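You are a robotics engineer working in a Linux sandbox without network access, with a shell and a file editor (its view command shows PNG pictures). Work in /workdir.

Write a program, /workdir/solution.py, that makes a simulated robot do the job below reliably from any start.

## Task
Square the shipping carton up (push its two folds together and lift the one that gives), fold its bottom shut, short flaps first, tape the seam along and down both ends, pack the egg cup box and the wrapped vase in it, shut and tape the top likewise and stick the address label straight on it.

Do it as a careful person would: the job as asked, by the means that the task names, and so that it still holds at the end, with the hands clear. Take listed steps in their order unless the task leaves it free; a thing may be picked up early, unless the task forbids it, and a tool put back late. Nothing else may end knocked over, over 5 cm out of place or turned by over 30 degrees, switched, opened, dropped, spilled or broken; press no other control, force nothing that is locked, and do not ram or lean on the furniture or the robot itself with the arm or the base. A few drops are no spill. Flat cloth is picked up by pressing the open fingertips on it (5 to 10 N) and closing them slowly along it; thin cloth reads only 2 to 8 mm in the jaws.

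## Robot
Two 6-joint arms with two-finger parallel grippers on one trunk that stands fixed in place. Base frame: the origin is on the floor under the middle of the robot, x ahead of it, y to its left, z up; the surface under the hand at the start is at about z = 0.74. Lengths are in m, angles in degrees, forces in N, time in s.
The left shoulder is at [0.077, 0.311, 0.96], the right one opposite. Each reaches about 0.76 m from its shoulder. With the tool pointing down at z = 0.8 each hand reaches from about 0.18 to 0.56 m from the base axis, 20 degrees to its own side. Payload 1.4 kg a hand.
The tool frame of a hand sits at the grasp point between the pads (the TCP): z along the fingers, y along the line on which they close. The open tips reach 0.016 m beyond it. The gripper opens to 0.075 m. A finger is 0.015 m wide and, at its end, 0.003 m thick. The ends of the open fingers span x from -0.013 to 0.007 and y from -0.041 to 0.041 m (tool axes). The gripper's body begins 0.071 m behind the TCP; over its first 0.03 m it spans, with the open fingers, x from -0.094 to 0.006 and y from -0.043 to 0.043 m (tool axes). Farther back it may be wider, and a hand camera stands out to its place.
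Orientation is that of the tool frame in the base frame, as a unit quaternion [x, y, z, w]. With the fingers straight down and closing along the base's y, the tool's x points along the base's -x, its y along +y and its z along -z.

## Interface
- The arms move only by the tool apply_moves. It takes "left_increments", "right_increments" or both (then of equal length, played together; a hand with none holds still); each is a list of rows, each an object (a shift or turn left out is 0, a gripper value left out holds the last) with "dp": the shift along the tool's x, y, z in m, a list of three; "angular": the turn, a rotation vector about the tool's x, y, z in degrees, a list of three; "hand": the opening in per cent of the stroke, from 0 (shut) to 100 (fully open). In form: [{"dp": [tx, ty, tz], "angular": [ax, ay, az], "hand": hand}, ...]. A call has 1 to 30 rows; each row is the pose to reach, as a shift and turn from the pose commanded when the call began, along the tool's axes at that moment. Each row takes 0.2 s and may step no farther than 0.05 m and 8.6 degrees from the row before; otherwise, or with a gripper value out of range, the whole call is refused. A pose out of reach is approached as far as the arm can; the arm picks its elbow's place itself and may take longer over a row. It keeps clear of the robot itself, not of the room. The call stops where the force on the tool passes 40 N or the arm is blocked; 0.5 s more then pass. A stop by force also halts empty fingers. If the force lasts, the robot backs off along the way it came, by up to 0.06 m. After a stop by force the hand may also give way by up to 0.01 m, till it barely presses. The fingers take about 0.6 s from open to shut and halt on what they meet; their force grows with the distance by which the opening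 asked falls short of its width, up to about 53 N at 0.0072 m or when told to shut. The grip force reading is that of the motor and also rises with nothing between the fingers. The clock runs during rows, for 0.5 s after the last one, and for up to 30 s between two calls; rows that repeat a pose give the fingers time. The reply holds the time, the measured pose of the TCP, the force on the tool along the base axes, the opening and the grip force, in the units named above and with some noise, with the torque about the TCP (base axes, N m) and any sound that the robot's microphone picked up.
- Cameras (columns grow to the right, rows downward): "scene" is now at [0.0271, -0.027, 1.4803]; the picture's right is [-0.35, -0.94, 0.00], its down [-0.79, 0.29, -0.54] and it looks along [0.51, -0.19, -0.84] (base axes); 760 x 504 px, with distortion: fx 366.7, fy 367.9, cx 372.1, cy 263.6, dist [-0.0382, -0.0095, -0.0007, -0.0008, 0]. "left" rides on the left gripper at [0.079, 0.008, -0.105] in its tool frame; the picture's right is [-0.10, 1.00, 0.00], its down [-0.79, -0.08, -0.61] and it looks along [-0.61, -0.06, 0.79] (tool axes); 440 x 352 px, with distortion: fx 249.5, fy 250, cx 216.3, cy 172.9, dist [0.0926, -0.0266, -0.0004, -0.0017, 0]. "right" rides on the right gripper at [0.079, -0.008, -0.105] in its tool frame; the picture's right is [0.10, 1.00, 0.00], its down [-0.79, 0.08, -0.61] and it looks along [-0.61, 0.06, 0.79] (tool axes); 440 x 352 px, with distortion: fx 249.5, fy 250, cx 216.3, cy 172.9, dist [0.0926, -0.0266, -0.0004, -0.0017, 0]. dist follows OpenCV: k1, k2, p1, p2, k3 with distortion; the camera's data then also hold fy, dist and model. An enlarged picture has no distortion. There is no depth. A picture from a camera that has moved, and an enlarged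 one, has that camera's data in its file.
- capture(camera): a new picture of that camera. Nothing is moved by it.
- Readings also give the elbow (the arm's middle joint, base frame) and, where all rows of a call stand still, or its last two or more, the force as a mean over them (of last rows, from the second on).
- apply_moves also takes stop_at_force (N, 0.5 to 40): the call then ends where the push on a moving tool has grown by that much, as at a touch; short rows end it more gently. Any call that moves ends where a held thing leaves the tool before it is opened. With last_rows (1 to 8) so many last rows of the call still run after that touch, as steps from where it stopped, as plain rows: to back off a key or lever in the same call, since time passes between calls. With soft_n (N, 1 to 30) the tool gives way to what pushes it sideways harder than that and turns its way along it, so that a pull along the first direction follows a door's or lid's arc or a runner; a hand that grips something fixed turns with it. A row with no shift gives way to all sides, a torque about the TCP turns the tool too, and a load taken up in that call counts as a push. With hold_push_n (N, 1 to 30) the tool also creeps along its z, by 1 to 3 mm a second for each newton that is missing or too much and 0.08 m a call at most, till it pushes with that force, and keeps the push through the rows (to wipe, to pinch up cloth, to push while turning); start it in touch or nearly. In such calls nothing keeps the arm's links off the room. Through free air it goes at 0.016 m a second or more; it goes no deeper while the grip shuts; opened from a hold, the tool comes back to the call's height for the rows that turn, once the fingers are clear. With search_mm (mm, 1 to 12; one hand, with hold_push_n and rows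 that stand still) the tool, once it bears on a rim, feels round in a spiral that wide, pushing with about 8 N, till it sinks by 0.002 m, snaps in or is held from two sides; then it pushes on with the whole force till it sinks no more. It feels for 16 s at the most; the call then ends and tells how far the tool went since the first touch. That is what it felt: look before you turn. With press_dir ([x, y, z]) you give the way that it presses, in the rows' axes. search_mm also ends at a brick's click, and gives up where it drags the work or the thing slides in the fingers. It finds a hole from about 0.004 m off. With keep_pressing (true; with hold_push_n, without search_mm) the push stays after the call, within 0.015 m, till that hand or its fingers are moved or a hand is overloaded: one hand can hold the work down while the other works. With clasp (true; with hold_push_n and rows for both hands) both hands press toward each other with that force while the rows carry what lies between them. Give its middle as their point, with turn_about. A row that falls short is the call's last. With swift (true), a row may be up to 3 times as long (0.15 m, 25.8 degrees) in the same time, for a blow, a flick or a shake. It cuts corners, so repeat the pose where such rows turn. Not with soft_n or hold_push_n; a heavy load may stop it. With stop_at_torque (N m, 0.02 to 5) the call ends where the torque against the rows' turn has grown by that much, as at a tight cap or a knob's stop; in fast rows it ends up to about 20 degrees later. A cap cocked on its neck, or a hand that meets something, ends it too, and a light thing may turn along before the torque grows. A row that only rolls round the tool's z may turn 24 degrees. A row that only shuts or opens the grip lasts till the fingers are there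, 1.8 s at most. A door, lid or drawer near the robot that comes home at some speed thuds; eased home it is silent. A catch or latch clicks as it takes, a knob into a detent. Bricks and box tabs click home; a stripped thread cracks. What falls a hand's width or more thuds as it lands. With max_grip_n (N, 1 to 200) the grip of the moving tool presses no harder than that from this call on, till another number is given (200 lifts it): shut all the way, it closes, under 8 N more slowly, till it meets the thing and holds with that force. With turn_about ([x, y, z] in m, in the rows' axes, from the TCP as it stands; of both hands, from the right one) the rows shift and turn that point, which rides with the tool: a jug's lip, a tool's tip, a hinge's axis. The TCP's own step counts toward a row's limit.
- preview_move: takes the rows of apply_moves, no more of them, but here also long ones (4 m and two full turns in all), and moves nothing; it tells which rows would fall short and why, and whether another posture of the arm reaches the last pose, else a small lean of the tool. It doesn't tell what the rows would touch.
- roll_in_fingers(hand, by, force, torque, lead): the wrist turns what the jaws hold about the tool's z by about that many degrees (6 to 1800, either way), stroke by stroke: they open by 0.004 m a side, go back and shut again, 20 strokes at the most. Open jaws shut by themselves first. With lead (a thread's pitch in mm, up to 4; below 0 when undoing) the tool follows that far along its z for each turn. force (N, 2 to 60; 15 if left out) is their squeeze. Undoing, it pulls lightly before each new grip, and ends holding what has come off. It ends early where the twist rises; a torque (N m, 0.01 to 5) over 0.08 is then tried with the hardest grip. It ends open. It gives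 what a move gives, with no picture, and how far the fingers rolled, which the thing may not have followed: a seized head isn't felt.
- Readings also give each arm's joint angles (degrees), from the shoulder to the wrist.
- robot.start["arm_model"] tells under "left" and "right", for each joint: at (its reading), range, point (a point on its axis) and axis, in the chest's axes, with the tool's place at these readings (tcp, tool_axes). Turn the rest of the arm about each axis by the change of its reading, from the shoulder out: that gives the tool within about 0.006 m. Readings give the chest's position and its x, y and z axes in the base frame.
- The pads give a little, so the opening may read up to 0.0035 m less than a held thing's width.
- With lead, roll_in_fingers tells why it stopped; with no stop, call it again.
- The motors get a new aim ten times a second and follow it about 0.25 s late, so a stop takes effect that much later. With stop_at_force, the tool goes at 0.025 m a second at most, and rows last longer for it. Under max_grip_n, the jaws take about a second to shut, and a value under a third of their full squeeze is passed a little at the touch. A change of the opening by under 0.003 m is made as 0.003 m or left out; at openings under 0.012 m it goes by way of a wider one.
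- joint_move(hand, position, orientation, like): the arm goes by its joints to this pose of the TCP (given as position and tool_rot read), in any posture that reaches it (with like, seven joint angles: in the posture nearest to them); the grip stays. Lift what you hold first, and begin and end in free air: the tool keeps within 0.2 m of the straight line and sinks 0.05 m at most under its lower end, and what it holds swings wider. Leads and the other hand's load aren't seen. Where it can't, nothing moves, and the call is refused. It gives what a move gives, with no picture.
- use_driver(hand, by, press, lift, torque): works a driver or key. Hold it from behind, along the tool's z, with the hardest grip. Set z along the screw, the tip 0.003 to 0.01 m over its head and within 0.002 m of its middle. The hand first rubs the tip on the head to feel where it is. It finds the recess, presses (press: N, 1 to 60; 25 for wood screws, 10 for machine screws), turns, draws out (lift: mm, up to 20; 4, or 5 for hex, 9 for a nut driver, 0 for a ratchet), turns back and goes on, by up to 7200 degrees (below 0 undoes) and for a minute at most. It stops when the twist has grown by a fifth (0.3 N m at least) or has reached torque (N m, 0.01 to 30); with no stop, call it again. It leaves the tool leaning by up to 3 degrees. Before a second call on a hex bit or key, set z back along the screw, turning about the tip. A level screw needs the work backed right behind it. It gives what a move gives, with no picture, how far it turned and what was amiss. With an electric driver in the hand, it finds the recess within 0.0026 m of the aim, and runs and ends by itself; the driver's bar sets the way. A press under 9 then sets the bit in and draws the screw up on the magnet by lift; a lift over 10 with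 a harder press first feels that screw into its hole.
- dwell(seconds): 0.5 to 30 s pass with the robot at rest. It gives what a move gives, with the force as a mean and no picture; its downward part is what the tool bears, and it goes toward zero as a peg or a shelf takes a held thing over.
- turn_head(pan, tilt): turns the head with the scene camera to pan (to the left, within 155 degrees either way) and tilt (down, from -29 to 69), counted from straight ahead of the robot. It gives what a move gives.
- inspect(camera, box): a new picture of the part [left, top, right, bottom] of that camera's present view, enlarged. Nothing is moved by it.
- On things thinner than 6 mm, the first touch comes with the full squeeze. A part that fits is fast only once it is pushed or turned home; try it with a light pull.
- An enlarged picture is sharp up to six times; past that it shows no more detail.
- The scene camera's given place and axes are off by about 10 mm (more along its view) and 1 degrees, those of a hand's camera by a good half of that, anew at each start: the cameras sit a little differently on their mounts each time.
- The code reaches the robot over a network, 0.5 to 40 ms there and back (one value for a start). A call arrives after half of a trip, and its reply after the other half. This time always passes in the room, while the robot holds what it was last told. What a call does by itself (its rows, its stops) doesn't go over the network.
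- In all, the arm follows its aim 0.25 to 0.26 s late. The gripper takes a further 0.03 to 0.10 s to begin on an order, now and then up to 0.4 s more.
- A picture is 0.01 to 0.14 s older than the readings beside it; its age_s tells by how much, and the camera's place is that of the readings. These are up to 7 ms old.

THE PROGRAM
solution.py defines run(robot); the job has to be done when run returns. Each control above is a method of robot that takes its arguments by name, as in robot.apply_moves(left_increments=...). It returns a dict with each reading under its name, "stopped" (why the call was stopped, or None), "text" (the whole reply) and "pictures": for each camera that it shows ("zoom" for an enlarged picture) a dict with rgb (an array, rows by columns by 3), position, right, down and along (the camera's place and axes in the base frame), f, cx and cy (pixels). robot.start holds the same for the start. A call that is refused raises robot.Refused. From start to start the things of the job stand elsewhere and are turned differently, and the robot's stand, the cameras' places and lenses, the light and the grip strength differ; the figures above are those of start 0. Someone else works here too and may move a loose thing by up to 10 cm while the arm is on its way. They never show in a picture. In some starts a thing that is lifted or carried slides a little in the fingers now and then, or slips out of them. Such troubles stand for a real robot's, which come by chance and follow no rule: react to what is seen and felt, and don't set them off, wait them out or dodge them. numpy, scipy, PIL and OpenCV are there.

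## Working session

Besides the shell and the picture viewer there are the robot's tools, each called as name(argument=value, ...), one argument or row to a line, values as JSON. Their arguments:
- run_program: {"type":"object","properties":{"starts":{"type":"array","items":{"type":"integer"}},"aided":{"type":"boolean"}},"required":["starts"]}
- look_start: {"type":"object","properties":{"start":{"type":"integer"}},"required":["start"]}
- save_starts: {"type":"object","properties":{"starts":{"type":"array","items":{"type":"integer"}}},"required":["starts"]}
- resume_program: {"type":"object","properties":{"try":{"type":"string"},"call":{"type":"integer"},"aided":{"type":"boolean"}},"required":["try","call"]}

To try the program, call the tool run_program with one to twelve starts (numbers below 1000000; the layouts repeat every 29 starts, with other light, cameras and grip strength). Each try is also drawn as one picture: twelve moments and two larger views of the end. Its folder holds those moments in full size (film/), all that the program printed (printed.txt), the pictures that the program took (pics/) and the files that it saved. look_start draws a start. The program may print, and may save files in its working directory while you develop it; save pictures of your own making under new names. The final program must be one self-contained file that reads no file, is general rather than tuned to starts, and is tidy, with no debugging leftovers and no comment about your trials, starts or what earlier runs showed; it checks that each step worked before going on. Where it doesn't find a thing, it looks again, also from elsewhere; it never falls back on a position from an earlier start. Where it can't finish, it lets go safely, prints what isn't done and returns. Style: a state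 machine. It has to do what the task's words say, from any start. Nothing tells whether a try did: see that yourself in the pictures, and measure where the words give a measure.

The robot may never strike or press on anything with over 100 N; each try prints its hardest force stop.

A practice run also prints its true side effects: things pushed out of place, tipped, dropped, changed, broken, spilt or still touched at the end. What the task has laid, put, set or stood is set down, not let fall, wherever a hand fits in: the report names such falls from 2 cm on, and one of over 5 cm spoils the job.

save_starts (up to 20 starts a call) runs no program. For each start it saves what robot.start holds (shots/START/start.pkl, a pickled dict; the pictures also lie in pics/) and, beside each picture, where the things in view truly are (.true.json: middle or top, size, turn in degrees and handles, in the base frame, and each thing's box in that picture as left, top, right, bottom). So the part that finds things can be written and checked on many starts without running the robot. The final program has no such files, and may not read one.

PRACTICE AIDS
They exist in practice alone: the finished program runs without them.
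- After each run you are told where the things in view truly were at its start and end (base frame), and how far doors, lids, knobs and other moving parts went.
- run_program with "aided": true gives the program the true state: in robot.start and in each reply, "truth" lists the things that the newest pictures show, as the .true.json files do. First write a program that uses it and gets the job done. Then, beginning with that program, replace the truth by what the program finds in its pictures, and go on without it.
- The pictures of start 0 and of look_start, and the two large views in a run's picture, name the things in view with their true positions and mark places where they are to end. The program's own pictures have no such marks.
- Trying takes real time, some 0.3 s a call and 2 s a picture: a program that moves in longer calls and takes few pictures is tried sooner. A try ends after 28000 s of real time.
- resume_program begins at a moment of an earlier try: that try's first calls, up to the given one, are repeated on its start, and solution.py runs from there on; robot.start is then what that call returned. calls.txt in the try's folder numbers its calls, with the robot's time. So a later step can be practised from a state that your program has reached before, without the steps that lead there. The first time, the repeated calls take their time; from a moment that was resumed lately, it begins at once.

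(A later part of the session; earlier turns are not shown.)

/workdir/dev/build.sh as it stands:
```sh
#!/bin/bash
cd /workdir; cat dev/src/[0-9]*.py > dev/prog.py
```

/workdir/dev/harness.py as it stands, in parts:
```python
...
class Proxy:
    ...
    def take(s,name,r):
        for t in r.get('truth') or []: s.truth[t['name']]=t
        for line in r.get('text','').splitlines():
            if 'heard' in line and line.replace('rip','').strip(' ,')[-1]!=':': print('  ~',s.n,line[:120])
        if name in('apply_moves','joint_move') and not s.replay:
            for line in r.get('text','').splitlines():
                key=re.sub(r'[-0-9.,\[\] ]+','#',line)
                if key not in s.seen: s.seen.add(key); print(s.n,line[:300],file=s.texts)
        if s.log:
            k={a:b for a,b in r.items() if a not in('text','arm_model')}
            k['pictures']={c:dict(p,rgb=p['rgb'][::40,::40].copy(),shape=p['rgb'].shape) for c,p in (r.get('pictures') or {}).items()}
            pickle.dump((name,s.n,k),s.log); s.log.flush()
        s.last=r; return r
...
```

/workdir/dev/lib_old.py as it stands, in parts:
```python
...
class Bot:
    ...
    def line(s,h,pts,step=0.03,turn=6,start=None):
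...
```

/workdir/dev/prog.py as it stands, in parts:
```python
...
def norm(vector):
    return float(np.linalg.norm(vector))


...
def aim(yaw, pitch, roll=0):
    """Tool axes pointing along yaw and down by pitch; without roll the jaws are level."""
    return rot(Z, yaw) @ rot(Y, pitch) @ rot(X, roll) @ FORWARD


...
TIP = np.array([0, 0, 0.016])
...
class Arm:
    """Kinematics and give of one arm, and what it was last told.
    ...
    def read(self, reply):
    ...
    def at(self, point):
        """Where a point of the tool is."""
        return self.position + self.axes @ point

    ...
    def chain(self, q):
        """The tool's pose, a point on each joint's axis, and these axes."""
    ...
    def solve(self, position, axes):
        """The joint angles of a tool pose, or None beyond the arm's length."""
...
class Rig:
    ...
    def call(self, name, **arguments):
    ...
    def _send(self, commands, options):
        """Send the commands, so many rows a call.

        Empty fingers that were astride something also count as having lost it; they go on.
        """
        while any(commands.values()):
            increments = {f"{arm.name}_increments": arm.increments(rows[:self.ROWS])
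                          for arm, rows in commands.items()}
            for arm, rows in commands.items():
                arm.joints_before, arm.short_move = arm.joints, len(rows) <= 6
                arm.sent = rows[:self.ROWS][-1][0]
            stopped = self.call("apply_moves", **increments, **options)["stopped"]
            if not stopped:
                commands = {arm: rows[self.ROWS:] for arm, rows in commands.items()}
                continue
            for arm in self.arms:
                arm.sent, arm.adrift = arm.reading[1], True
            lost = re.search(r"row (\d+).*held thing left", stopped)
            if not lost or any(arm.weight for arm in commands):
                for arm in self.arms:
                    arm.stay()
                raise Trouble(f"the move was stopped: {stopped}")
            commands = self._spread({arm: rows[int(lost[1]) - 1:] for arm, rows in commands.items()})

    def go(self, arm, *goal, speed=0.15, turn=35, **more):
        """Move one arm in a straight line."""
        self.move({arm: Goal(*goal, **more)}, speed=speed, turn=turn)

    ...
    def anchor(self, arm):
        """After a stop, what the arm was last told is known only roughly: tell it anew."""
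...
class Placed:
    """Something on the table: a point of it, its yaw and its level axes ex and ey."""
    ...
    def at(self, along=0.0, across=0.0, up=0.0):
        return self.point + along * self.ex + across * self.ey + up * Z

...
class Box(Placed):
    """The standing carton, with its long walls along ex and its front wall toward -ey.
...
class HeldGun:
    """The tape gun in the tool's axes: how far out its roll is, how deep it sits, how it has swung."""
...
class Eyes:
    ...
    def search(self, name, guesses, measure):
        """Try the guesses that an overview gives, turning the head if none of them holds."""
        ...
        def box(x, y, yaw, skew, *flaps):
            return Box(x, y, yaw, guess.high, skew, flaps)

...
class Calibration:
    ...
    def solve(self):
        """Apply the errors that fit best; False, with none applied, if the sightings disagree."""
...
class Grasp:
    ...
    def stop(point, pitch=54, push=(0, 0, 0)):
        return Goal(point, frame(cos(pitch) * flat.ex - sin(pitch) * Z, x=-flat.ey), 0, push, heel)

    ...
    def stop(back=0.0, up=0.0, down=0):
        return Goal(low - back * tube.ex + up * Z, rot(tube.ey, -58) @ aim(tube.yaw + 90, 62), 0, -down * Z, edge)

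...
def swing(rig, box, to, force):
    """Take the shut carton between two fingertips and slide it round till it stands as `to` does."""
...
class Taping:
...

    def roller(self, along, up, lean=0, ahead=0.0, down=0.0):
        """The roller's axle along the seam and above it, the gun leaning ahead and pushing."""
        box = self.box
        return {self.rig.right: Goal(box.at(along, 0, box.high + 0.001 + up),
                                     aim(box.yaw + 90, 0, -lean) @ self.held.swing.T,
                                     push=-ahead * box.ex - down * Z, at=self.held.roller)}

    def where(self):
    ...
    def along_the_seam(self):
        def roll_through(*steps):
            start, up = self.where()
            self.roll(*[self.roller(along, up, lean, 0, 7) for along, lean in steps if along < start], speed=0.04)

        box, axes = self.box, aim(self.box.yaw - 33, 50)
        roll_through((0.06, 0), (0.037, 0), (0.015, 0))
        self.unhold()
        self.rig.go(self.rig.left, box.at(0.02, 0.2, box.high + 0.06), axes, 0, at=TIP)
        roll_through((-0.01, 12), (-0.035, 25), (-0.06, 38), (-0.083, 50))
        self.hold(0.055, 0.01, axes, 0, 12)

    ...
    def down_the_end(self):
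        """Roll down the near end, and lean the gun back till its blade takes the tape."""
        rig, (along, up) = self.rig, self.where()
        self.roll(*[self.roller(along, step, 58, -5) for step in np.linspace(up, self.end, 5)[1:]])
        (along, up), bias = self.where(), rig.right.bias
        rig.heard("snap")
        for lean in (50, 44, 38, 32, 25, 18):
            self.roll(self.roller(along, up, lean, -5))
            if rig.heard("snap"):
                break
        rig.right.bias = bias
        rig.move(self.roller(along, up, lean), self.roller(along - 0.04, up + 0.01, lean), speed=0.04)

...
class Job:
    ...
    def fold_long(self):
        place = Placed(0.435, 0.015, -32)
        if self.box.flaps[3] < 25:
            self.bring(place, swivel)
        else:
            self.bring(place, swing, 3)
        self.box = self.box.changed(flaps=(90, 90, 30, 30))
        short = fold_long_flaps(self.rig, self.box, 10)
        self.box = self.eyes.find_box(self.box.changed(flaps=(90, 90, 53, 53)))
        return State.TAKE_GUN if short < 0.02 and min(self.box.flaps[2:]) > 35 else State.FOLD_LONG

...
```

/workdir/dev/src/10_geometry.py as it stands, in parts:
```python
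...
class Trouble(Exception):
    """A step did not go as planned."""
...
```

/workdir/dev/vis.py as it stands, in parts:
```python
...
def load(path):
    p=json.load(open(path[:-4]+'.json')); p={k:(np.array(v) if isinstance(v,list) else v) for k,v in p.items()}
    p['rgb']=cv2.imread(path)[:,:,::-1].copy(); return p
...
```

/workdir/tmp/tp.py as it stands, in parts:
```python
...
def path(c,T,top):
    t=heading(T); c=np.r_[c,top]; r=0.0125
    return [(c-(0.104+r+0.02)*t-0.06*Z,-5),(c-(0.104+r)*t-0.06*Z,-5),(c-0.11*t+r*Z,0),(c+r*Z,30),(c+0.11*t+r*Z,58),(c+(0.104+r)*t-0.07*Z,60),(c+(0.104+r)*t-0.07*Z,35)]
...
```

```bash
cd /workdir; grep -v "^302" runs/110_start0/texts.txt | cut -c1-260; python - <<'E'
import sys; sys.path.insert(0,'dev')
from harness import *
f=open('runs/110_start0/log.state','rb')
while True:
    try: name,n,r=pickle.load(f)
    except EOFError: break
    if 343<=n<=366 and name=='apply_moves': print(n,r['right_joint angles'],r['right_position'],r['right_elbow'],r['stopped'],[k for k in r if 'left' not in k and 'right' not in k][3:])
E
```

```text
298 time_s: 407.6
298 left_position: [0.3264, 0.3593, 0.9909]
298 left_tool_rot: [0.058, 0.956, -0.017, 0.288]
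298 left_ft_force: [-0.4, 0.4, 0.5]
298 left_wrist_torque: [-0.04, -0.05, -0.03]
298 left_width: 0.0
298 left_grasp_force: 38.2
298 left_joint angles: [-17.1, -19.6, 0.0, 121.4, 47.0, 77.1, -20.5]
298 left_elbow: [-0.0058, 0.2801, 1.209]
298 right_position: [0.2185, -0.5438, 0.9862]
298 right_tool_rot: [0.479, 0.838, -0.123, 0.23]
298 right_ft_force: [-1.3, 1.2, -1.0]
298 right_wrist_torque: [0.05, -0.01, 0.04]
298 right_width: 0.0
298 right_grasp_force: 40.9
298 right_joint angles: [-57.0, -14.1, 0.0, 118.0, 45.9, 90.5, 2.3]
298 right_elbow: [0.0358, -0.2632, 1.2159]
298 right joints allow a turn about the tool's z of: [120.0, -130.0]
298 chest position: [-0.0003, -0.0003, 0.9602]
298 chest axes: [[1.0, 0.0, 0.0], [0.0, 1.0, 0.0], [0.0, 0.0, 1.0]]
298 head pan, tilt: [0.0, 57.0]
311 left_mean force: [0.36, 0.05, 0.19]
311 right_mean force: [2.4, -0.65, 4.32]
318 left joints allow a turn about the tool's z of: [130.0, -110.0]
327 heard: rip
342 heard: rip, rip
352 the left upper arm leant on something, up to 4 N
357 right hand out of reach, approached as far as the arm can: row 1 (row 1: the arm would meet the other arm; short by 0.031 m and 5.0 degrees)
365 heard: rip, snap
343 [47.3, -2.5, 0.0, 123.0, -27.9, 77.3, -23.9] [0.3773, 0.0714, 1.1] [0.066, -0.2941, 1.2242] None ['chest axes', 'head pan, tilt', 'heard', 'truth', 'pictures']
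344 [60.4, -2.0, 0.0, 127.7, -32.8, 90.4, -37.5] [0.3226, 0.1058, 1.0822] [0.0651, -0.2909, 1.2238] None ['chest axes', 'head pan, tilt', 'heard', 'truth', 'pictures']
345 [71.5, 3.2, 0.0, 130.0, -40.1, 100.9, -49.8] [0.2742, 0.1384, 1.0589] [0.0711, -0.2668, 1.2243] None ['chest axes', 'head pan, tilt', 'heard', 'truth', 'pictures']
346 [71.7, 3.2, 0.0, 130.1, -40.4, 101.1, -49.9] [0.2738, 0.1383, 1.0589] [0.0711, -0.2668, 1.2243] None ['chest axes', 'head pan, tilt', 'truth', 'pictures']
347 [71.7, 3.2, 0.0, 130.1, -40.4, 101.1, -49.9] [0.2738, 0.1383, 1.0589] [0.0711, -0.2668, 1.2243] None ['chest axes', 'head pan, tilt', 'truth', 'pictures']
348 [71.7, 3.3, 0.0, 130.2, -40.4, 101.4, -50.0] [0.2741, 0.1377, 1.0584] [0.0711, -0.2668, 1.2243] None ['chest axes', 'head pan, tilt', 'truth', 'pictures']
351 [73.6, 6.0, 0.0, 131.2, -45.4, 104.2, -54.1] [0.2686, 0.1428, 1.051] [0.073, -0.2541, 1.2229] None ['chest axes', 'head pan, tilt', 'truth', 'pictures']
352 [74.5, 6.4, 0.0, 131.2, -45.7, 105.7, -55.1] [0.2659, 0.1431, 1.0487] [0.0731, -0.252, 1.222] None ['chest axes', 'head pan, tilt', 'truth', 'pictures']
353 [75.1, 6.5, 0.0, 131.2, -45.5, 106.8, -55.4] [0.2638, 0.1432, 1.0486] [0.0731, -0.252, 1.222] None ['chest axes', 'head pan, tilt', 'truth', 'pictures']
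354 [75.9, 7.0, 0.0, 130.4, -45.2, 108.9, -55.6] [0.2629, 0.1445, 1.0489] [0.0731, -0.25, 1.2219] None ['chest axes', 'head pan, tilt', 'truth', 'pictures']
355 [76.4, 7.1, 0.0, 130.0, -44.9, 110.0, -55.5] [0.2612, 0.1453, 1.0495] [0.072, -0.2488, 1.2218] None ['chest axes', 'head pan, tilt', 'truth', 'pictures']
356 [77.0, 8.0, 0.0, 129.0, -44.7, 111.6, -55.3] [0.2608, 0.1483, 1.0503] [0.0729, -0.245, 1.2211] None ['chest axes', 'head pan, tilt', 'truth', 'pictures']
357 [77.0, 8.0, 0.0, 128.9, -44.7, 111.6, -55.3] [0.2607, 0.1484, 1.0503] [0.0729, -0.245, 1.2211] None ['chest axes', 'head pan, tilt', 'truth', 'pictures']
358 [77.0, 8.0, 0.0, 128.9, -44.7, 111.7, -55.3] [0.2607, 0.1484, 1.0503] [0.0729, -0.245, 1.2211] None ['chest axes', 'head pan, tilt', 'truth', 'pictures']
359 [77.1, 8.0, 0.0, 128.9, -44.7, 111.7, -55.3] [0.2607, 0.1484, 1.0503] [0.0729, -0.245, 1.2211] None ['chest axes', 'head pan, tilt', 'truth', 'pictures']
360 [77.1, 8.0, 0.0, 128.9, -44.7, 111.8, -55.3] [0.2607, 0.1485, 1.0503] [0.0729, -0.245, 1.2211] None ['chest axes', 'head pan, tilt', 'truth', 'pictures']
361 [77.1, 8.0, 0.0, 128.9, -44.7, 111.8, -55.3] [0.2607, 0.1485, 1.0503] [0.0732, -0.2441, 1.2208] None ['chest axes', 'head pan, tilt', 'truth', 'pictures']
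362 [77.1, 8.1, 0.0, 128.8, -44.7, 111.8, -55.3] [0.2608, 0.1485, 1.0503] [0.0732, -0.2441, 1.2208] None ['chest axes', 'head pan, tilt', 'truth', 'pictures']
363 [77.1, 8.1, 0.0, 128.8, -44.7, 111.9, -55.3] [0.2609, 0.1487, 1.0503] [0.0732, -0.2441, 1.2208] None ['chest axes', 'head pan, tilt', 'truth', 'pictures']
364 [77.1, 8.1, 0.0, 128.8, -44.7, 111.9, -55.3] [0.2609, 0.1487, 1.0504] [0.0732, -0.2441, 1.2208] None ['chest axes', 'head pan, tilt', 'truth', 'pictures']
365 [61.6, -4.6, 0.0, 132.4, -28.0, 113.1, -49.1] [0.3513, 0.0371, 1.0558] [0.059, -0.3011, 1.2229] None ['chest axes', 'head pan, tilt', 'heard', 'truth', 'pictures']
366 [42.7, -16.1, 0.0, 133.4, -9.9, 111.9, -45.4] [0.408, -0.1024, 1.0605] [0.0211, -0.3359, 1.214] None ['chest axes', 'head pan, tilt', 'truth', 'pictures']
```

View /workdir/runs/110_start0/s349_TAPE_ALONG.png

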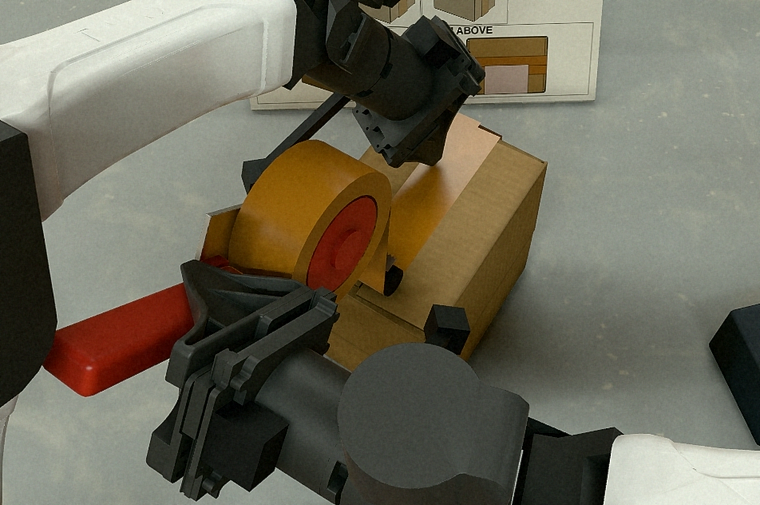

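```bash
cd /workdir; cat > tmp/h2.py <<'E'
import sys; sys.path.insert(0,'/workdir/dev')
from prog import *
L,R=Arm('left'),Arm('right')
def seg(p,a,b):
    t=np.clip((p-a)@(b-a)/((b-a)@(b-a)),0,1); return norm(p-a-t*(b-a))
def gunpts(box,along,up,lean,held):
    ax=aim(box.yaw+90,0,-lean)@held.swing.T; p=box.at(along,0,box.high+0.001+up)-ax@held.roller
    g=lambda v:p+ax@(held.origin+held.axes@v)
    return p,ax,g(np.array([0.188,0.026,0])),g(np.zeros(3))
def left(box,along,across,dy,pitch):
    ax=aim(box.yaw+dy,pitch); tip=box.at(along,across,box.high+0.003); q=L.solve(tip-ax@TIP,ax)
    if q is None: return None
    _,(b,s,e,w,h,_),_=L.chain(q); return s,e,w,h,tip,L.room(tip,ax,TIP)
def clear(box,hold,held=HeldGun(0.091),ends=((-0.1,0.0125,55),(-0.118,0,55),(-0.118,-0.07,58))):
    l=left(box,*hold)
    if l is None: return None
    s,e,w,h,tip,room=l; o=[]
    for along,up,lean in ends:
        p,ax,end,roll=gunpts(box,along,up,lean,held)
        o.append((seg(end,s,e),seg(end,e,w),min(seg(p,s,e),seg(p,e,w)),min(seg(roll,w,h),seg(roll,h,tip)),R.room(p,ax)/1000))
    return np.r_[np.min(o,0)*1000,room].round()
if __name__=='__main__':
  print('contact',clear(Box(0.431,0.015,-32,0.179),(0.055,0.01,-33,50),ends=((-0.085,0.005,55),)))
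  print('old',clear(Box(0.415,0.034,-31,0.179),(0.055,0.01,-33,40)),clear(Box(0.415,0.034,-31,0.11),(0.055,0.01,-33,40)))
  for hold in ((0.055,0.01,-33,40),(0.03,0.03,-33,40),(0.03,0.03,-33,45),(0.03,0.03,-50,45),(0.03,0.03,-65,45),(0.03,0.03,-15,45),(0.05,0.04,-50,40)):
    print(hold,[clear(Box(0.435,0.015,-32,h),hold).tolist() for h in(0.179,0.11)])
  for b in ((0.435,-0.01,-32),(0.435,0.015,-22),(0.46,0.015,-22),(0.46,0,-28),(0.46,0.015,-32),(0.47,0.0,-20)):
    print(b,[clear(Box(*b,h),(0.03,0.03,-50,45)).tolist() for h in(0.179,0.11)])
E
python tmp/h2.py
```

```text
contact [ 59.  79. 116. 142.  21.  38.]
old [ 55.  89. 113. 123.  12.  42.] [ 60. 136. 139. 123.  -1.  42.]
(0.055, 0.01, -33, 40) [[57.0, 81.0, 108.0, 123.0, 15.0, 41.0], [67.0, 125.0, 134.0, 123.0, -0.0, 41.0]]
(0.03, 0.03, -33, 40) [[69.0, 88.0, 114.0, 122.0, 15.0, 44.0], [77.0, 128.0, 135.0, 122.0, -0.0, 44.0]]
(0.03, 0.03, -33, 45) [[64.0, 87.0, 118.0, 131.0, 15.0, 43.0], [73.0, 130.0, 143.0, 131.0, -0.0, 43.0]]
(0.03, 0.03, -50, 45) [[61.0, 86.0, 124.0, 159.0, 15.0, 45.0], [69.0, 134.0, 148.0, 159.0, -0.0, 45.0]]
(0.03, 0.03, -65, 45) [[65.0, 90.0, 104.0, 179.0, 15.0, 28.0], [65.0, 129.0, 132.0, 179.0, -0.0, 42.0]]
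(0.03, 0.03, -15, 45) [[67.0, 80.0, 106.0, 105.0, 15.0, 39.0], [75.0, 121.0, 126.0, 105.0, -0.0, 39.0]]
(0.05, 0.04, -50, 40) [[66.0, 90.0, 121.0, 176.0, 15.0, 46.0], [70.0, 134.0, 143.0, 176.0, -0.0, 46.0]]
(0.435, -0.01, -32) [[78.0, 94.0, 128.0, 159.0, 16.0, 42.0], [87.0, 136.0, 157.0, 159.0, 1.0, 42.0]]
(0.435, 0.015, -22) [[121.0, 135.0, 152.0, 159.0, 17.0, 44.0], [126.0, 168.0, 175.0, 159.0, -5.0, 44.0]]
(0.46, 0.015, -22) [[114.0, 124.0, 145.0, 159.0, 18.0, 46.0], [121.0, 157.0, 168.0, 159.0, -4.0, 46.0]]
(0.46, 0, -28) [[88.0, 98.0, 129.0, 159.0, 19.0, 44.0], [97.0, 135.0, 156.0, 159.0, -1.0, 44.0]]
(0.46, 0.015, -32) [[54.0, 72.0, 113.0, 159.0, 15.0, 44.0], [66.0, 119.0, 147.0, 159.0, -0.0, 46.0]]
(0.47, 0.0, -20) [[133.0, 137.0, 151.0, 159.0, 16.0, 44.0], [141.0, 163.0, 171.0, 159.0, -8.0, 44.0]]
```

```bash
cd /workdir; cat > tmp/h3.py <<'E'
from h2 import *
def rooms(box,held):
    r=[]
    for along,up,lean in ((0.155,0.04,0),(0.145,-0.048,0),(0.1155,0.0125,0),(-0.118,0.012,55),(-0.118,-0.075,58),(-0.158,-0.065,35),(-0.158,0.06,20)):
        p,ax,end,roll=gunpts(box,along,up,lean,held); r.append(R.room(p,ax))
    return np.round(r)
for h in (0.179,0.11):
    out=[]
    for x,y,w in itertools.product(np.arange(0.39,0.5,0.02),(-0.02,-0.005,0.01),range(-38,-17,3)):
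        b=Box(x,y,w,h); c=clear(b,(0.035,0.03,-40,45)); r=np.minimum(rooms(b,HeldGun(0.09)),rooms(b,HeldGun(0.12)))
        out.append((min((c[0]-60)/4,r.min()),round(x,2),y,w,c.tolist(),r.tolist()))
    for y in (-0.02,-0.005,0.01):
        for o in sorted((o for o in out if o[2]==y),reverse=True)[:3]: print(h,o)
p,ax,_,_=gunpts(Box(0.435,0.015,-32,0.11),-0.118,-0.075,58,HeldGun(0.09)); print(R.solve(p,ax),p)
E
cd tmp; python h3.py
```

```text
0.179 (np.float64(14.0), np.float64(0.45), -0.02, -20, [150.0, 149.0, 154.0, 147.0, 14.0, 39.0], [15.0, 25.0, 27.0, 18.0, 14.0, 21.0, 43.0])
0.179 (np.float64(14.0), np.float64(0.45), -0.02, -23, [132.0, 134.0, 145.0, 146.0, 16.0, 40.0], [24.0, 27.0, 29.0, 17.0, 14.0, 24.0, 41.0])
0.179 (np.float64(13.5), np.float64(0.45), -0.02, -26, [114.0, 119.0, 137.0, 146.0, 17.0, 40.0], [29.0, 30.0, 32.0, 17.0, 15.0, 24.0, 39.0])
0.179 (np.float64(15.0), np.float64(0.45), -0.005, -23, [123.0, 128.0, 143.0, 146.0, 17.0, 41.0], [22.0, 29.0, 31.0, 17.0, 15.0, 24.0, 39.0])
0.179 (np.float64(14.0), np.float64(0.45), -0.005, -20, [141.0, 143.0, 151.0, 147.0, 16.0, 41.0], [14.0, 27.0, 28.0, 18.0, 14.0, 24.0, 42.0])
0.179 (np.float64(11.25), np.float64(0.45), -0.005, -26, [105.0, 114.0, 135.0, 146.0, 18.0, 42.0], [30.0, 32.0, 34.0, 16.0, 15.0, 23.0, 37.0])
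0.179 (np.float64(13.25), np.float64(0.45), 0.01, -23, [113.0, 122.0, 140.0, 146.0, 18.0, 43.0], [21.0, 31.0, 33.0, 17.0, 15.0, 24.0, 38.0])
0.179 (np.float64(12.0), np.float64(0.45), 0.01, -20, [131.0, 137.0, 148.0, 146.0, 17.0, 43.0], [12.0, 28.0, 30.0, 17.0, 15.0, 25.0, 40.0])
0.179 (np.float64(11.0), np.float64(0.43), 0.01, -20, [137.0, 144.0, 153.0, 147.0, 16.0, 42.0], [25.0, 29.0, 31.0, 13.0, 11.0, 21.0, 36.0])
0.11 (np.float64(-0.0), np.float64(0.49), -0.02, -32, [82.0, 102.0, 131.0, 146.0, 1.0, 43.0], [34.0, 35.0, 37.0, 23.0, -0.0, 18.0, 42.0])
0.11 (np.float64(-0.0), np.float64(0.45), -0.02, -35, [76.0, 116.0, 140.0, 146.0, 1.0, 41.0], [37.0, 38.0, 41.0, 16.0, -0.0, 18.0, 34.0])
0.11 (np.float64(-0.0), np.float64(0.43), -0.02, -35, [80.0, 128.0, 147.0, 146.0, 1.0, 39.0], [37.0, 38.0, 41.0, 12.0, -0.0, 17.0, 30.0])
0.11 (np.float64(-0.0), np.float64(0.47), -0.005, -32, [79.0, 114.0, 139.0, 146.0, 1.0, 43.0], [36.0, 37.0, 39.0, 19.0, -0.0, 18.0, 37.0])
0.11 (np.float64(0.0), np.float64(0.45), -0.005, -32, [82.0, 126.0, 146.0, 146.0, 1.0, 42.0], [36.0, 37.0, 40.0, 16.0, 0.0, 18.0, 34.0])
0.11 (np.float64(0.0), np.float64(0.43), -0.005, -32, [85.0, 136.0, 152.0, 146.0, 2.0, 41.0], [37.0, 38.0, 40.0, 12.0, 0.0, 17.0, 30.0])
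0.11 (np.float64(-0.0), np.float64(0.49), 0.01, -29, [82.0, 112.0, 138.0, 146.0, 1.0, 46.0], [35.0, 36.0, 38.0, 23.0, -0.0, 18.0, 40.0])
0.11 (np.float64(-0.0), np.float64(0.47), 0.01, -29, [85.0, 124.0, 145.0, 146.0, 1.0, 45.0], [35.0, 36.0, 38.0, 19.0, -0.0, 18.0, 38.0])
0.11 (np.float64(0.0), np.float64(0.45), 0.01, -29, [88.0, 134.0, 150.0, 146.0, 2.0, 44.0], [36.0, 36.0, 39.0, 16.0, 0.0, 18.0, 34.0])
[ 84.73373051  36.47787248 137.74795365 -84.22582613 -26.73373051
 -58.        ] [0.21059764 0.15522216 0.91124196]
```

```bash
cd /workdir; cat > tmp/h4.py <<'E'
from h2 import *
def pose(box,along,up,lean,tilt,held):
    ax=aim(box.yaw+90,tilt,-lean)@held.swing.T; p=box.at(along,0,box.high+0.001+up)-ax@held.roller
    return p,ax,p+ax@(held.origin+held.axes@np.array([0.188,0.026,0]))
h=0.11
for lean,tilt in itertools.product((58,53),(0,5,10)):
    out=[]
    for x,y,w in itertools.product(np.arange(0.41,0.5,0.02),(-0.005,),range(-35,-17,3)):
        b=Box(x,y,w,h); s,e,*_=left(b,0.035,0.03,-40,45); r=[];c=[]
        for held in (HeldGun(0.09),HeldGun(0.12)):
            for a in ((-0.118,0.012,lean,0),(-0.118,-0.075,lean,tilt)):
                p,ax,end=pose(b,*a,held); r.append(R.room(p,ax)); c.append(seg(end,s,e)*1000)
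        out.append((round(min((min(c)-60)/5,min(r)),1),round(x,2),y,w,round(min(c)),np.round(r).tolist(),R.solve(p,ax).round().tolist()))
    print(lean,tilt,*sorted(out,reverse=True)[:2],sep='\n   ')
E
cd tmp; python h4.py | sed 's/np.float64//g'
```

```text
58
   0
   ((0.3), (0.41), -0.005, -32, 84, [11.0, 0.0, 7.0, 3.0], [93.0, 32.0, 140.0, -82.0, -35.0, -58.0])
   ((0.2), (0.43), -0.005, -32, 80, [15.0, 0.0, 11.0, 3.0], [89.0, 32.0, 140.0, -82.0, -31.0, -58.0])
58
   5
   ((7.7), (0.43), -0.005, -26, 115, [15.0, 8.0, 11.0, 11.0], [88.0, 24.0, 146.0, -74.0, -24.0, -56.0])
   ((7.6), (0.45), -0.005, -26, 110, [19.0, 8.0, 15.0, 11.0], [84.0, 24.0, 146.0, -74.0, -20.0, -56.0])
58
   10
   ((15.1), (0.45), -0.005, -20, 143, [18.0, 15.0, 16.0, 17.0], [83.0, 16.0, 150.0, -66.0, -12.0, -56.0])
   ((14.4), (0.47), -0.005, -20, 142, [19.0, 14.0, 20.0, 18.0], [79.0, 17.0, 149.0, -66.0, -8.0, -56.0])
53
   0
   ((3.7), (0.45), -0.005, -32, 79, [21.0, 4.0, 17.0, 8.0], [83.0, 27.0, 142.0, -78.0, -25.0, -53.0])
   ((3.3), (0.43), -0.005, -32, 83, [17.0, 3.0, 13.0, 8.0], [87.0, 27.0, 142.0, -79.0, -29.0, -53.0])
53
   5
   ((11.3), (0.49), -0.005, -23, 119, [26.0, 11.0, 27.0, 17.0], [73.0, 18.0, 148.0, -71.0, -6.0, -52.0])
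   (11.1, (0.43), -0.005, -26, 116, [18.0, 12.0, 13.0, 15.0], [85.0, 19.0, 147.0, -70.0, -21.0, -51.0])
53
   10
   (16.4, (0.45), -0.005, -20, 142, [20.0, 19.0, 19.0, 21.0], [79.0, 12.0, 149.0, -61.0, -9.0, -51.0])
   (16.1, (0.47), -0.005, -20, 141, [21.0, 18.0, 23.0, 23.0], [75.0, 12.0, 148.0, -60.0, -5.0, -52.0])
```

```bash
cd /workdir; grep -h "out of reach\|leant" runs/*/texts.txt runs/*/printed.txt | cut -c1-330 | sort -u -k2 | head -20; cat > tmp/d2.py <<'E'
import sys; sys.path.insert(0,'/workdir/dev')
from drytest import *
for high in(0.179,0.11):
  for P in ((0.45,-0.005,-24),(0.44,-0.005,-25)):
    print(high,P)
    t(swivel,Box(0.412,0.005,-90,high),Placed(*P))
    t(fold_long_flaps,Box(*P,high),1)
    t(swing,Box(*P,high),Placed(0.43,0.14,20) if high>0.15 else Placed(0.45,0.02,22),3)
E
python tmp/d2.py
```

```text
357 right hand out of reach, approached as far as the arm can: row 1 (row 1: the arm would meet the other arm; short by 0.031 m and 5.0 degrees)
352 the left upper arm leant on something, up to 4 N
0.179 (0.45, -0.005, -24)
swivel   []
fold_long_flaps   []
swing   []
0.179 (0.44, -0.005, -25)
swivel   []
fold_long_flaps   []
swing   []
0.11 (0.45, -0.005, -24)
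swivel   []
fold_long_flaps   []
swing   []
0.11 (0.44, -0.005, -25)
swivel   []
fold_long_flaps   []
swing   []
```

```bash
cd /workdir; cat > dev/ed.py <<'E'
def sub(f,a,b,n=1):
    import glob
    p=glob.glob('/workdir/dev/src/'+f+'*')[0]; s=open(p).read(); assert s.count(a)==n,(f,a,s.count(a))
    open(p,'w').write(s.replace(a,b))
E
python - <<'E'
import sys; sys.path.insert(0,'dev')
from ed import sub
sub('30','''            stopped = self.call("apply_moves", **increments, **options)["stopped"]
            if not stopped:
''','''            reply = self.call("apply_moves", **increments, **options)
            stopped = reply["stopped"]
            if not stopped:
                for arm, rows in commands.items():
                    self._check_reached(arm, len(rows[:self.ROWS]), reply["text"])
''')
sub('30','''    def go(self, arm''','''    def _check_reached(self, arm, last_row, text):
        short = re.search(rf"{arm.name} hand out of reach[^:]*:([^(]*)", text)
        if short and str(last_row) in re.findall(r"\\d+", short[1]):
            arm.sent, arm.adrift = arm.reading[1], True
            self.anchor(arm)
            raise Trouble(f"the {arm.name} arm is in the robot's own way")

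    def go(self, arm''')
sub('70','''    def roller(self, along, up, lean=0, ahead=0.0, down=0.0):
        """The roller's axle along the seam and above it, the gun leaning ahead and pushing."""
        box = self.box
''','''    def roller(self, along, up, lean=0, ahead=0.0, down=0.0):
        """The roller's axle along the seam and above it, the gun leaning ahead and pushing.

        Down the near end the hand also pitches, which keeps the wrist off its stop.
        """
        box, pitch = self.box, np.interp(up, (-0.075, -0.02), (6, 0)) * (along < 0)
''')
sub('70',"aim(box.yaw + 90, 0, -lean)","aim(box.yaw + 90, pitch, -lean)")
sub('70',"aim(self.box.yaw - 33, 50)","aim(self.box.yaw - 40, 48)")
sub('70',"self.hold(0.055, 0.01, axes, 0, 12)","self.hold(0.04, 0.02, axes, 0, 12)")
sub('70',"self.roller(along, step, 58, -5)","self.roller(along, step, 56, -5)")
sub('90',"Placed(0.435, 0.015, -32)","Placed(0.445, -0.005, -24)")
p='dev/harness.py'; s=open(p).read()
s=s.replace("            if 'heard' in line and","            if 'leant' in line or 'out of reach' in line: print('  !',s.n,line[:200])\n            if 'heard' in line and")
open(p,'w').write(s)
E
sh dev/build.sh; echo '{"snap":{"down_the_end":[[0.36,0.05,0.88],0.4]},"visits":2,"film":1,"away":0,"stop":"PACK2"}' > dev/cfg.json
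```

```text
(no output)
```

resume_program(
  try="109_start0",
  call=223,
  aided=true,
)

```text
start 0: the program ran to its end; ended at 570 s after 188 calls; force stops 0; side effects: none; picture: runs/111_start0/film.png
truly, at the start (base frame, m): shipping carton middle [0.418, -0.008, 0.742], turned -100.0 degrees; egg cup box middle [0.435, 0.176, 0.763], turned -57.0 degrees; shipping carton inside top [0.372, 0.001, 0.813], turned -100.0 degrees; wrapped vase middle [0.605, 0.137, 0.762], turned 7.0 degrees; address label middle [0.317, -0.351, 0.815], turned -76.0 degrees; shipping carton back bottom flap middle [0.305, -0.129, 0.751], turned to 0.0 degrees (shut 90.0, open 0.0); shipping carton back wall middle [0.393, -0.146, 0.751], turned to 178.0 degrees (shut 90.0, open 0.0); shipping carton front bottom flap middle [0.331, 0.008, 0.742], turned to 0.0 degrees (shut 90.0, open 0.0); shipping carton left bottom flap middle [0.34, 0.037, 0.748], turned to 0.0 degrees (shut 90.0, open 0.0); shipping carton back top flap middle [0.48, -0.162, 0.751], turned to 0.0 degrees (shut 90.0, open 0.0); label feeder middle [0.342, -0.344, 0.777], turned -76.0 degrees; shipping carton left wall middle [0.424, 0.022, 0.748], turned to 2.0 degrees (shut 90.0, open 0.0); shipping carton front top flap middle [0.506, -0.024, 0.742], turned to 0.0 degrees (shut 90.0, open 0.0); shipping carton left top flap middle [0.507, 0.006, 0.748], turned to 0.0 degrees (shut 90.0, open 0.0); red tape gun middle [0.593, -0.413, 0.769], turned 114.0 degrees
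truly, at the end (base frame, m): shipping carton middle [0.459, 0.072, 0.795], turned -165.0 degrees; egg cup box middle [0.313, 0.583, 0.763], turned 41.0 degrees; shipping carton inside top [0.44, 0.142, 0.748], turned -165.0 degrees; wrapped vase middle [0.415, 0.487, 0.762], turned 41.0 degrees; address label middle [0.317, -0.351, 0.815], turned -76.0 degrees; shipping carton back top flap middle [0.415, 0.209, 0.884], turned to 1.1 degrees (shut 90.0, open 0.0); label feeder middle [0.342, -0.344, 0.777], turned -76.0 degrees; shipping carton back wall middle [0.415, 0.209, 0.795], turned to 92.8 degrees (shut 90.0, open 0.0); shipping carton right top flap middle [0.338, 0.114, 0.88], turned to 0.0 degrees (shut 90.0, open 0.0); shipping carton left top flap middle [0.535, 0.168, 0.88], turned to -0.0 degrees (shut 90.0, open 0.0); shipping carton right wall middle [0.338, 0.114, 0.795], turned to 87.2 degrees (shut 90.0, open 0.0); red tape gun middle [0.557, -0.406, 0.769], turned 114.0 degrees; shipping carton back bottom flap middle [0.424, 0.175, 0.742], turned to 90.2 degrees (shut 90.0, open 0.0); shipping carton front top flap middle [0.459, 0.073, 0.884], turned to 0.1 degrees (shut 90.0, open 0.0); shipping carton left wall middle [0.535, 0.168, 0.795], turned to 87.2 degrees (shut 90.0, open 0.0); shipping carton left bottom flap middle [0.501, 0.157, 0.746], turned to 89.8 degrees (shut 90.0, open 0.0)
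truly, parts that move: shipping carton back bottom flap turns from 90 (shut) to 0 (open) degrees: 0 at the start, -15.9 to 90.4 on the way, 90.2 at the end; shipping carton back wall turns from 90 (shut) to 0 (open) degrees: 178 at the start, 87.3 to 178 on the way, 92.8 at the end; shipping carton front bottom flap turns from 90 (shut) to 0 (open) degrees: 0 at the start, -1.8 to 90.3 on the way, 90.1 at the end; shipping carton left bottom flap turns from 90 (shut) to 0 (open) degrees: 0 at the start, 0 to 150.5 on the way, 89.8 at the end; shipping carton back top flap turns from 90 (shut) to 0 (open) degrees: 0 at the start, -0.7 to 1.7 on the way, 1.1 at the end; shipping carton left wall turns from 90 (shut) to 0 (open) degrees: 2 at the start, 2 to 92.7 on the way, 87.2 at the end; shipping carton front top flap turns from 90 (shut) to 0 (open) degrees: 0 at the start, -0.5 to 1.9 on the way, 0.1 at the end; shipping carton left top flap turns from 90 (shut) to 0 (open) degrees: 0 at the start, 0 to 0 on the way, -0 at the end
resumed 109_start0/ck223_FOLD_LONG_303.1.state
  ~ 356 heard: snap
Trouble while trying to lay the tape gun down: the right hand cannot reach [ 0.61 -0.44  0.77].
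 FOLD_LONG@223 TAKE_GUN@261 TAKE_GUN@279 SET_GUN@301 TAPE_UP@317 TAPE_ALONG@326 TAPE_OVER@340 TAPE_DOWN@348 CHECK_TAPE@360 LAY_GUN@368 LAY_GUN@382 TURN_OVER@384 -> PACK 411 516s bb=90 fb=90 lb=89 lw=87 rb=89 front [0.459, 0.072, 0.795] -165/90
```

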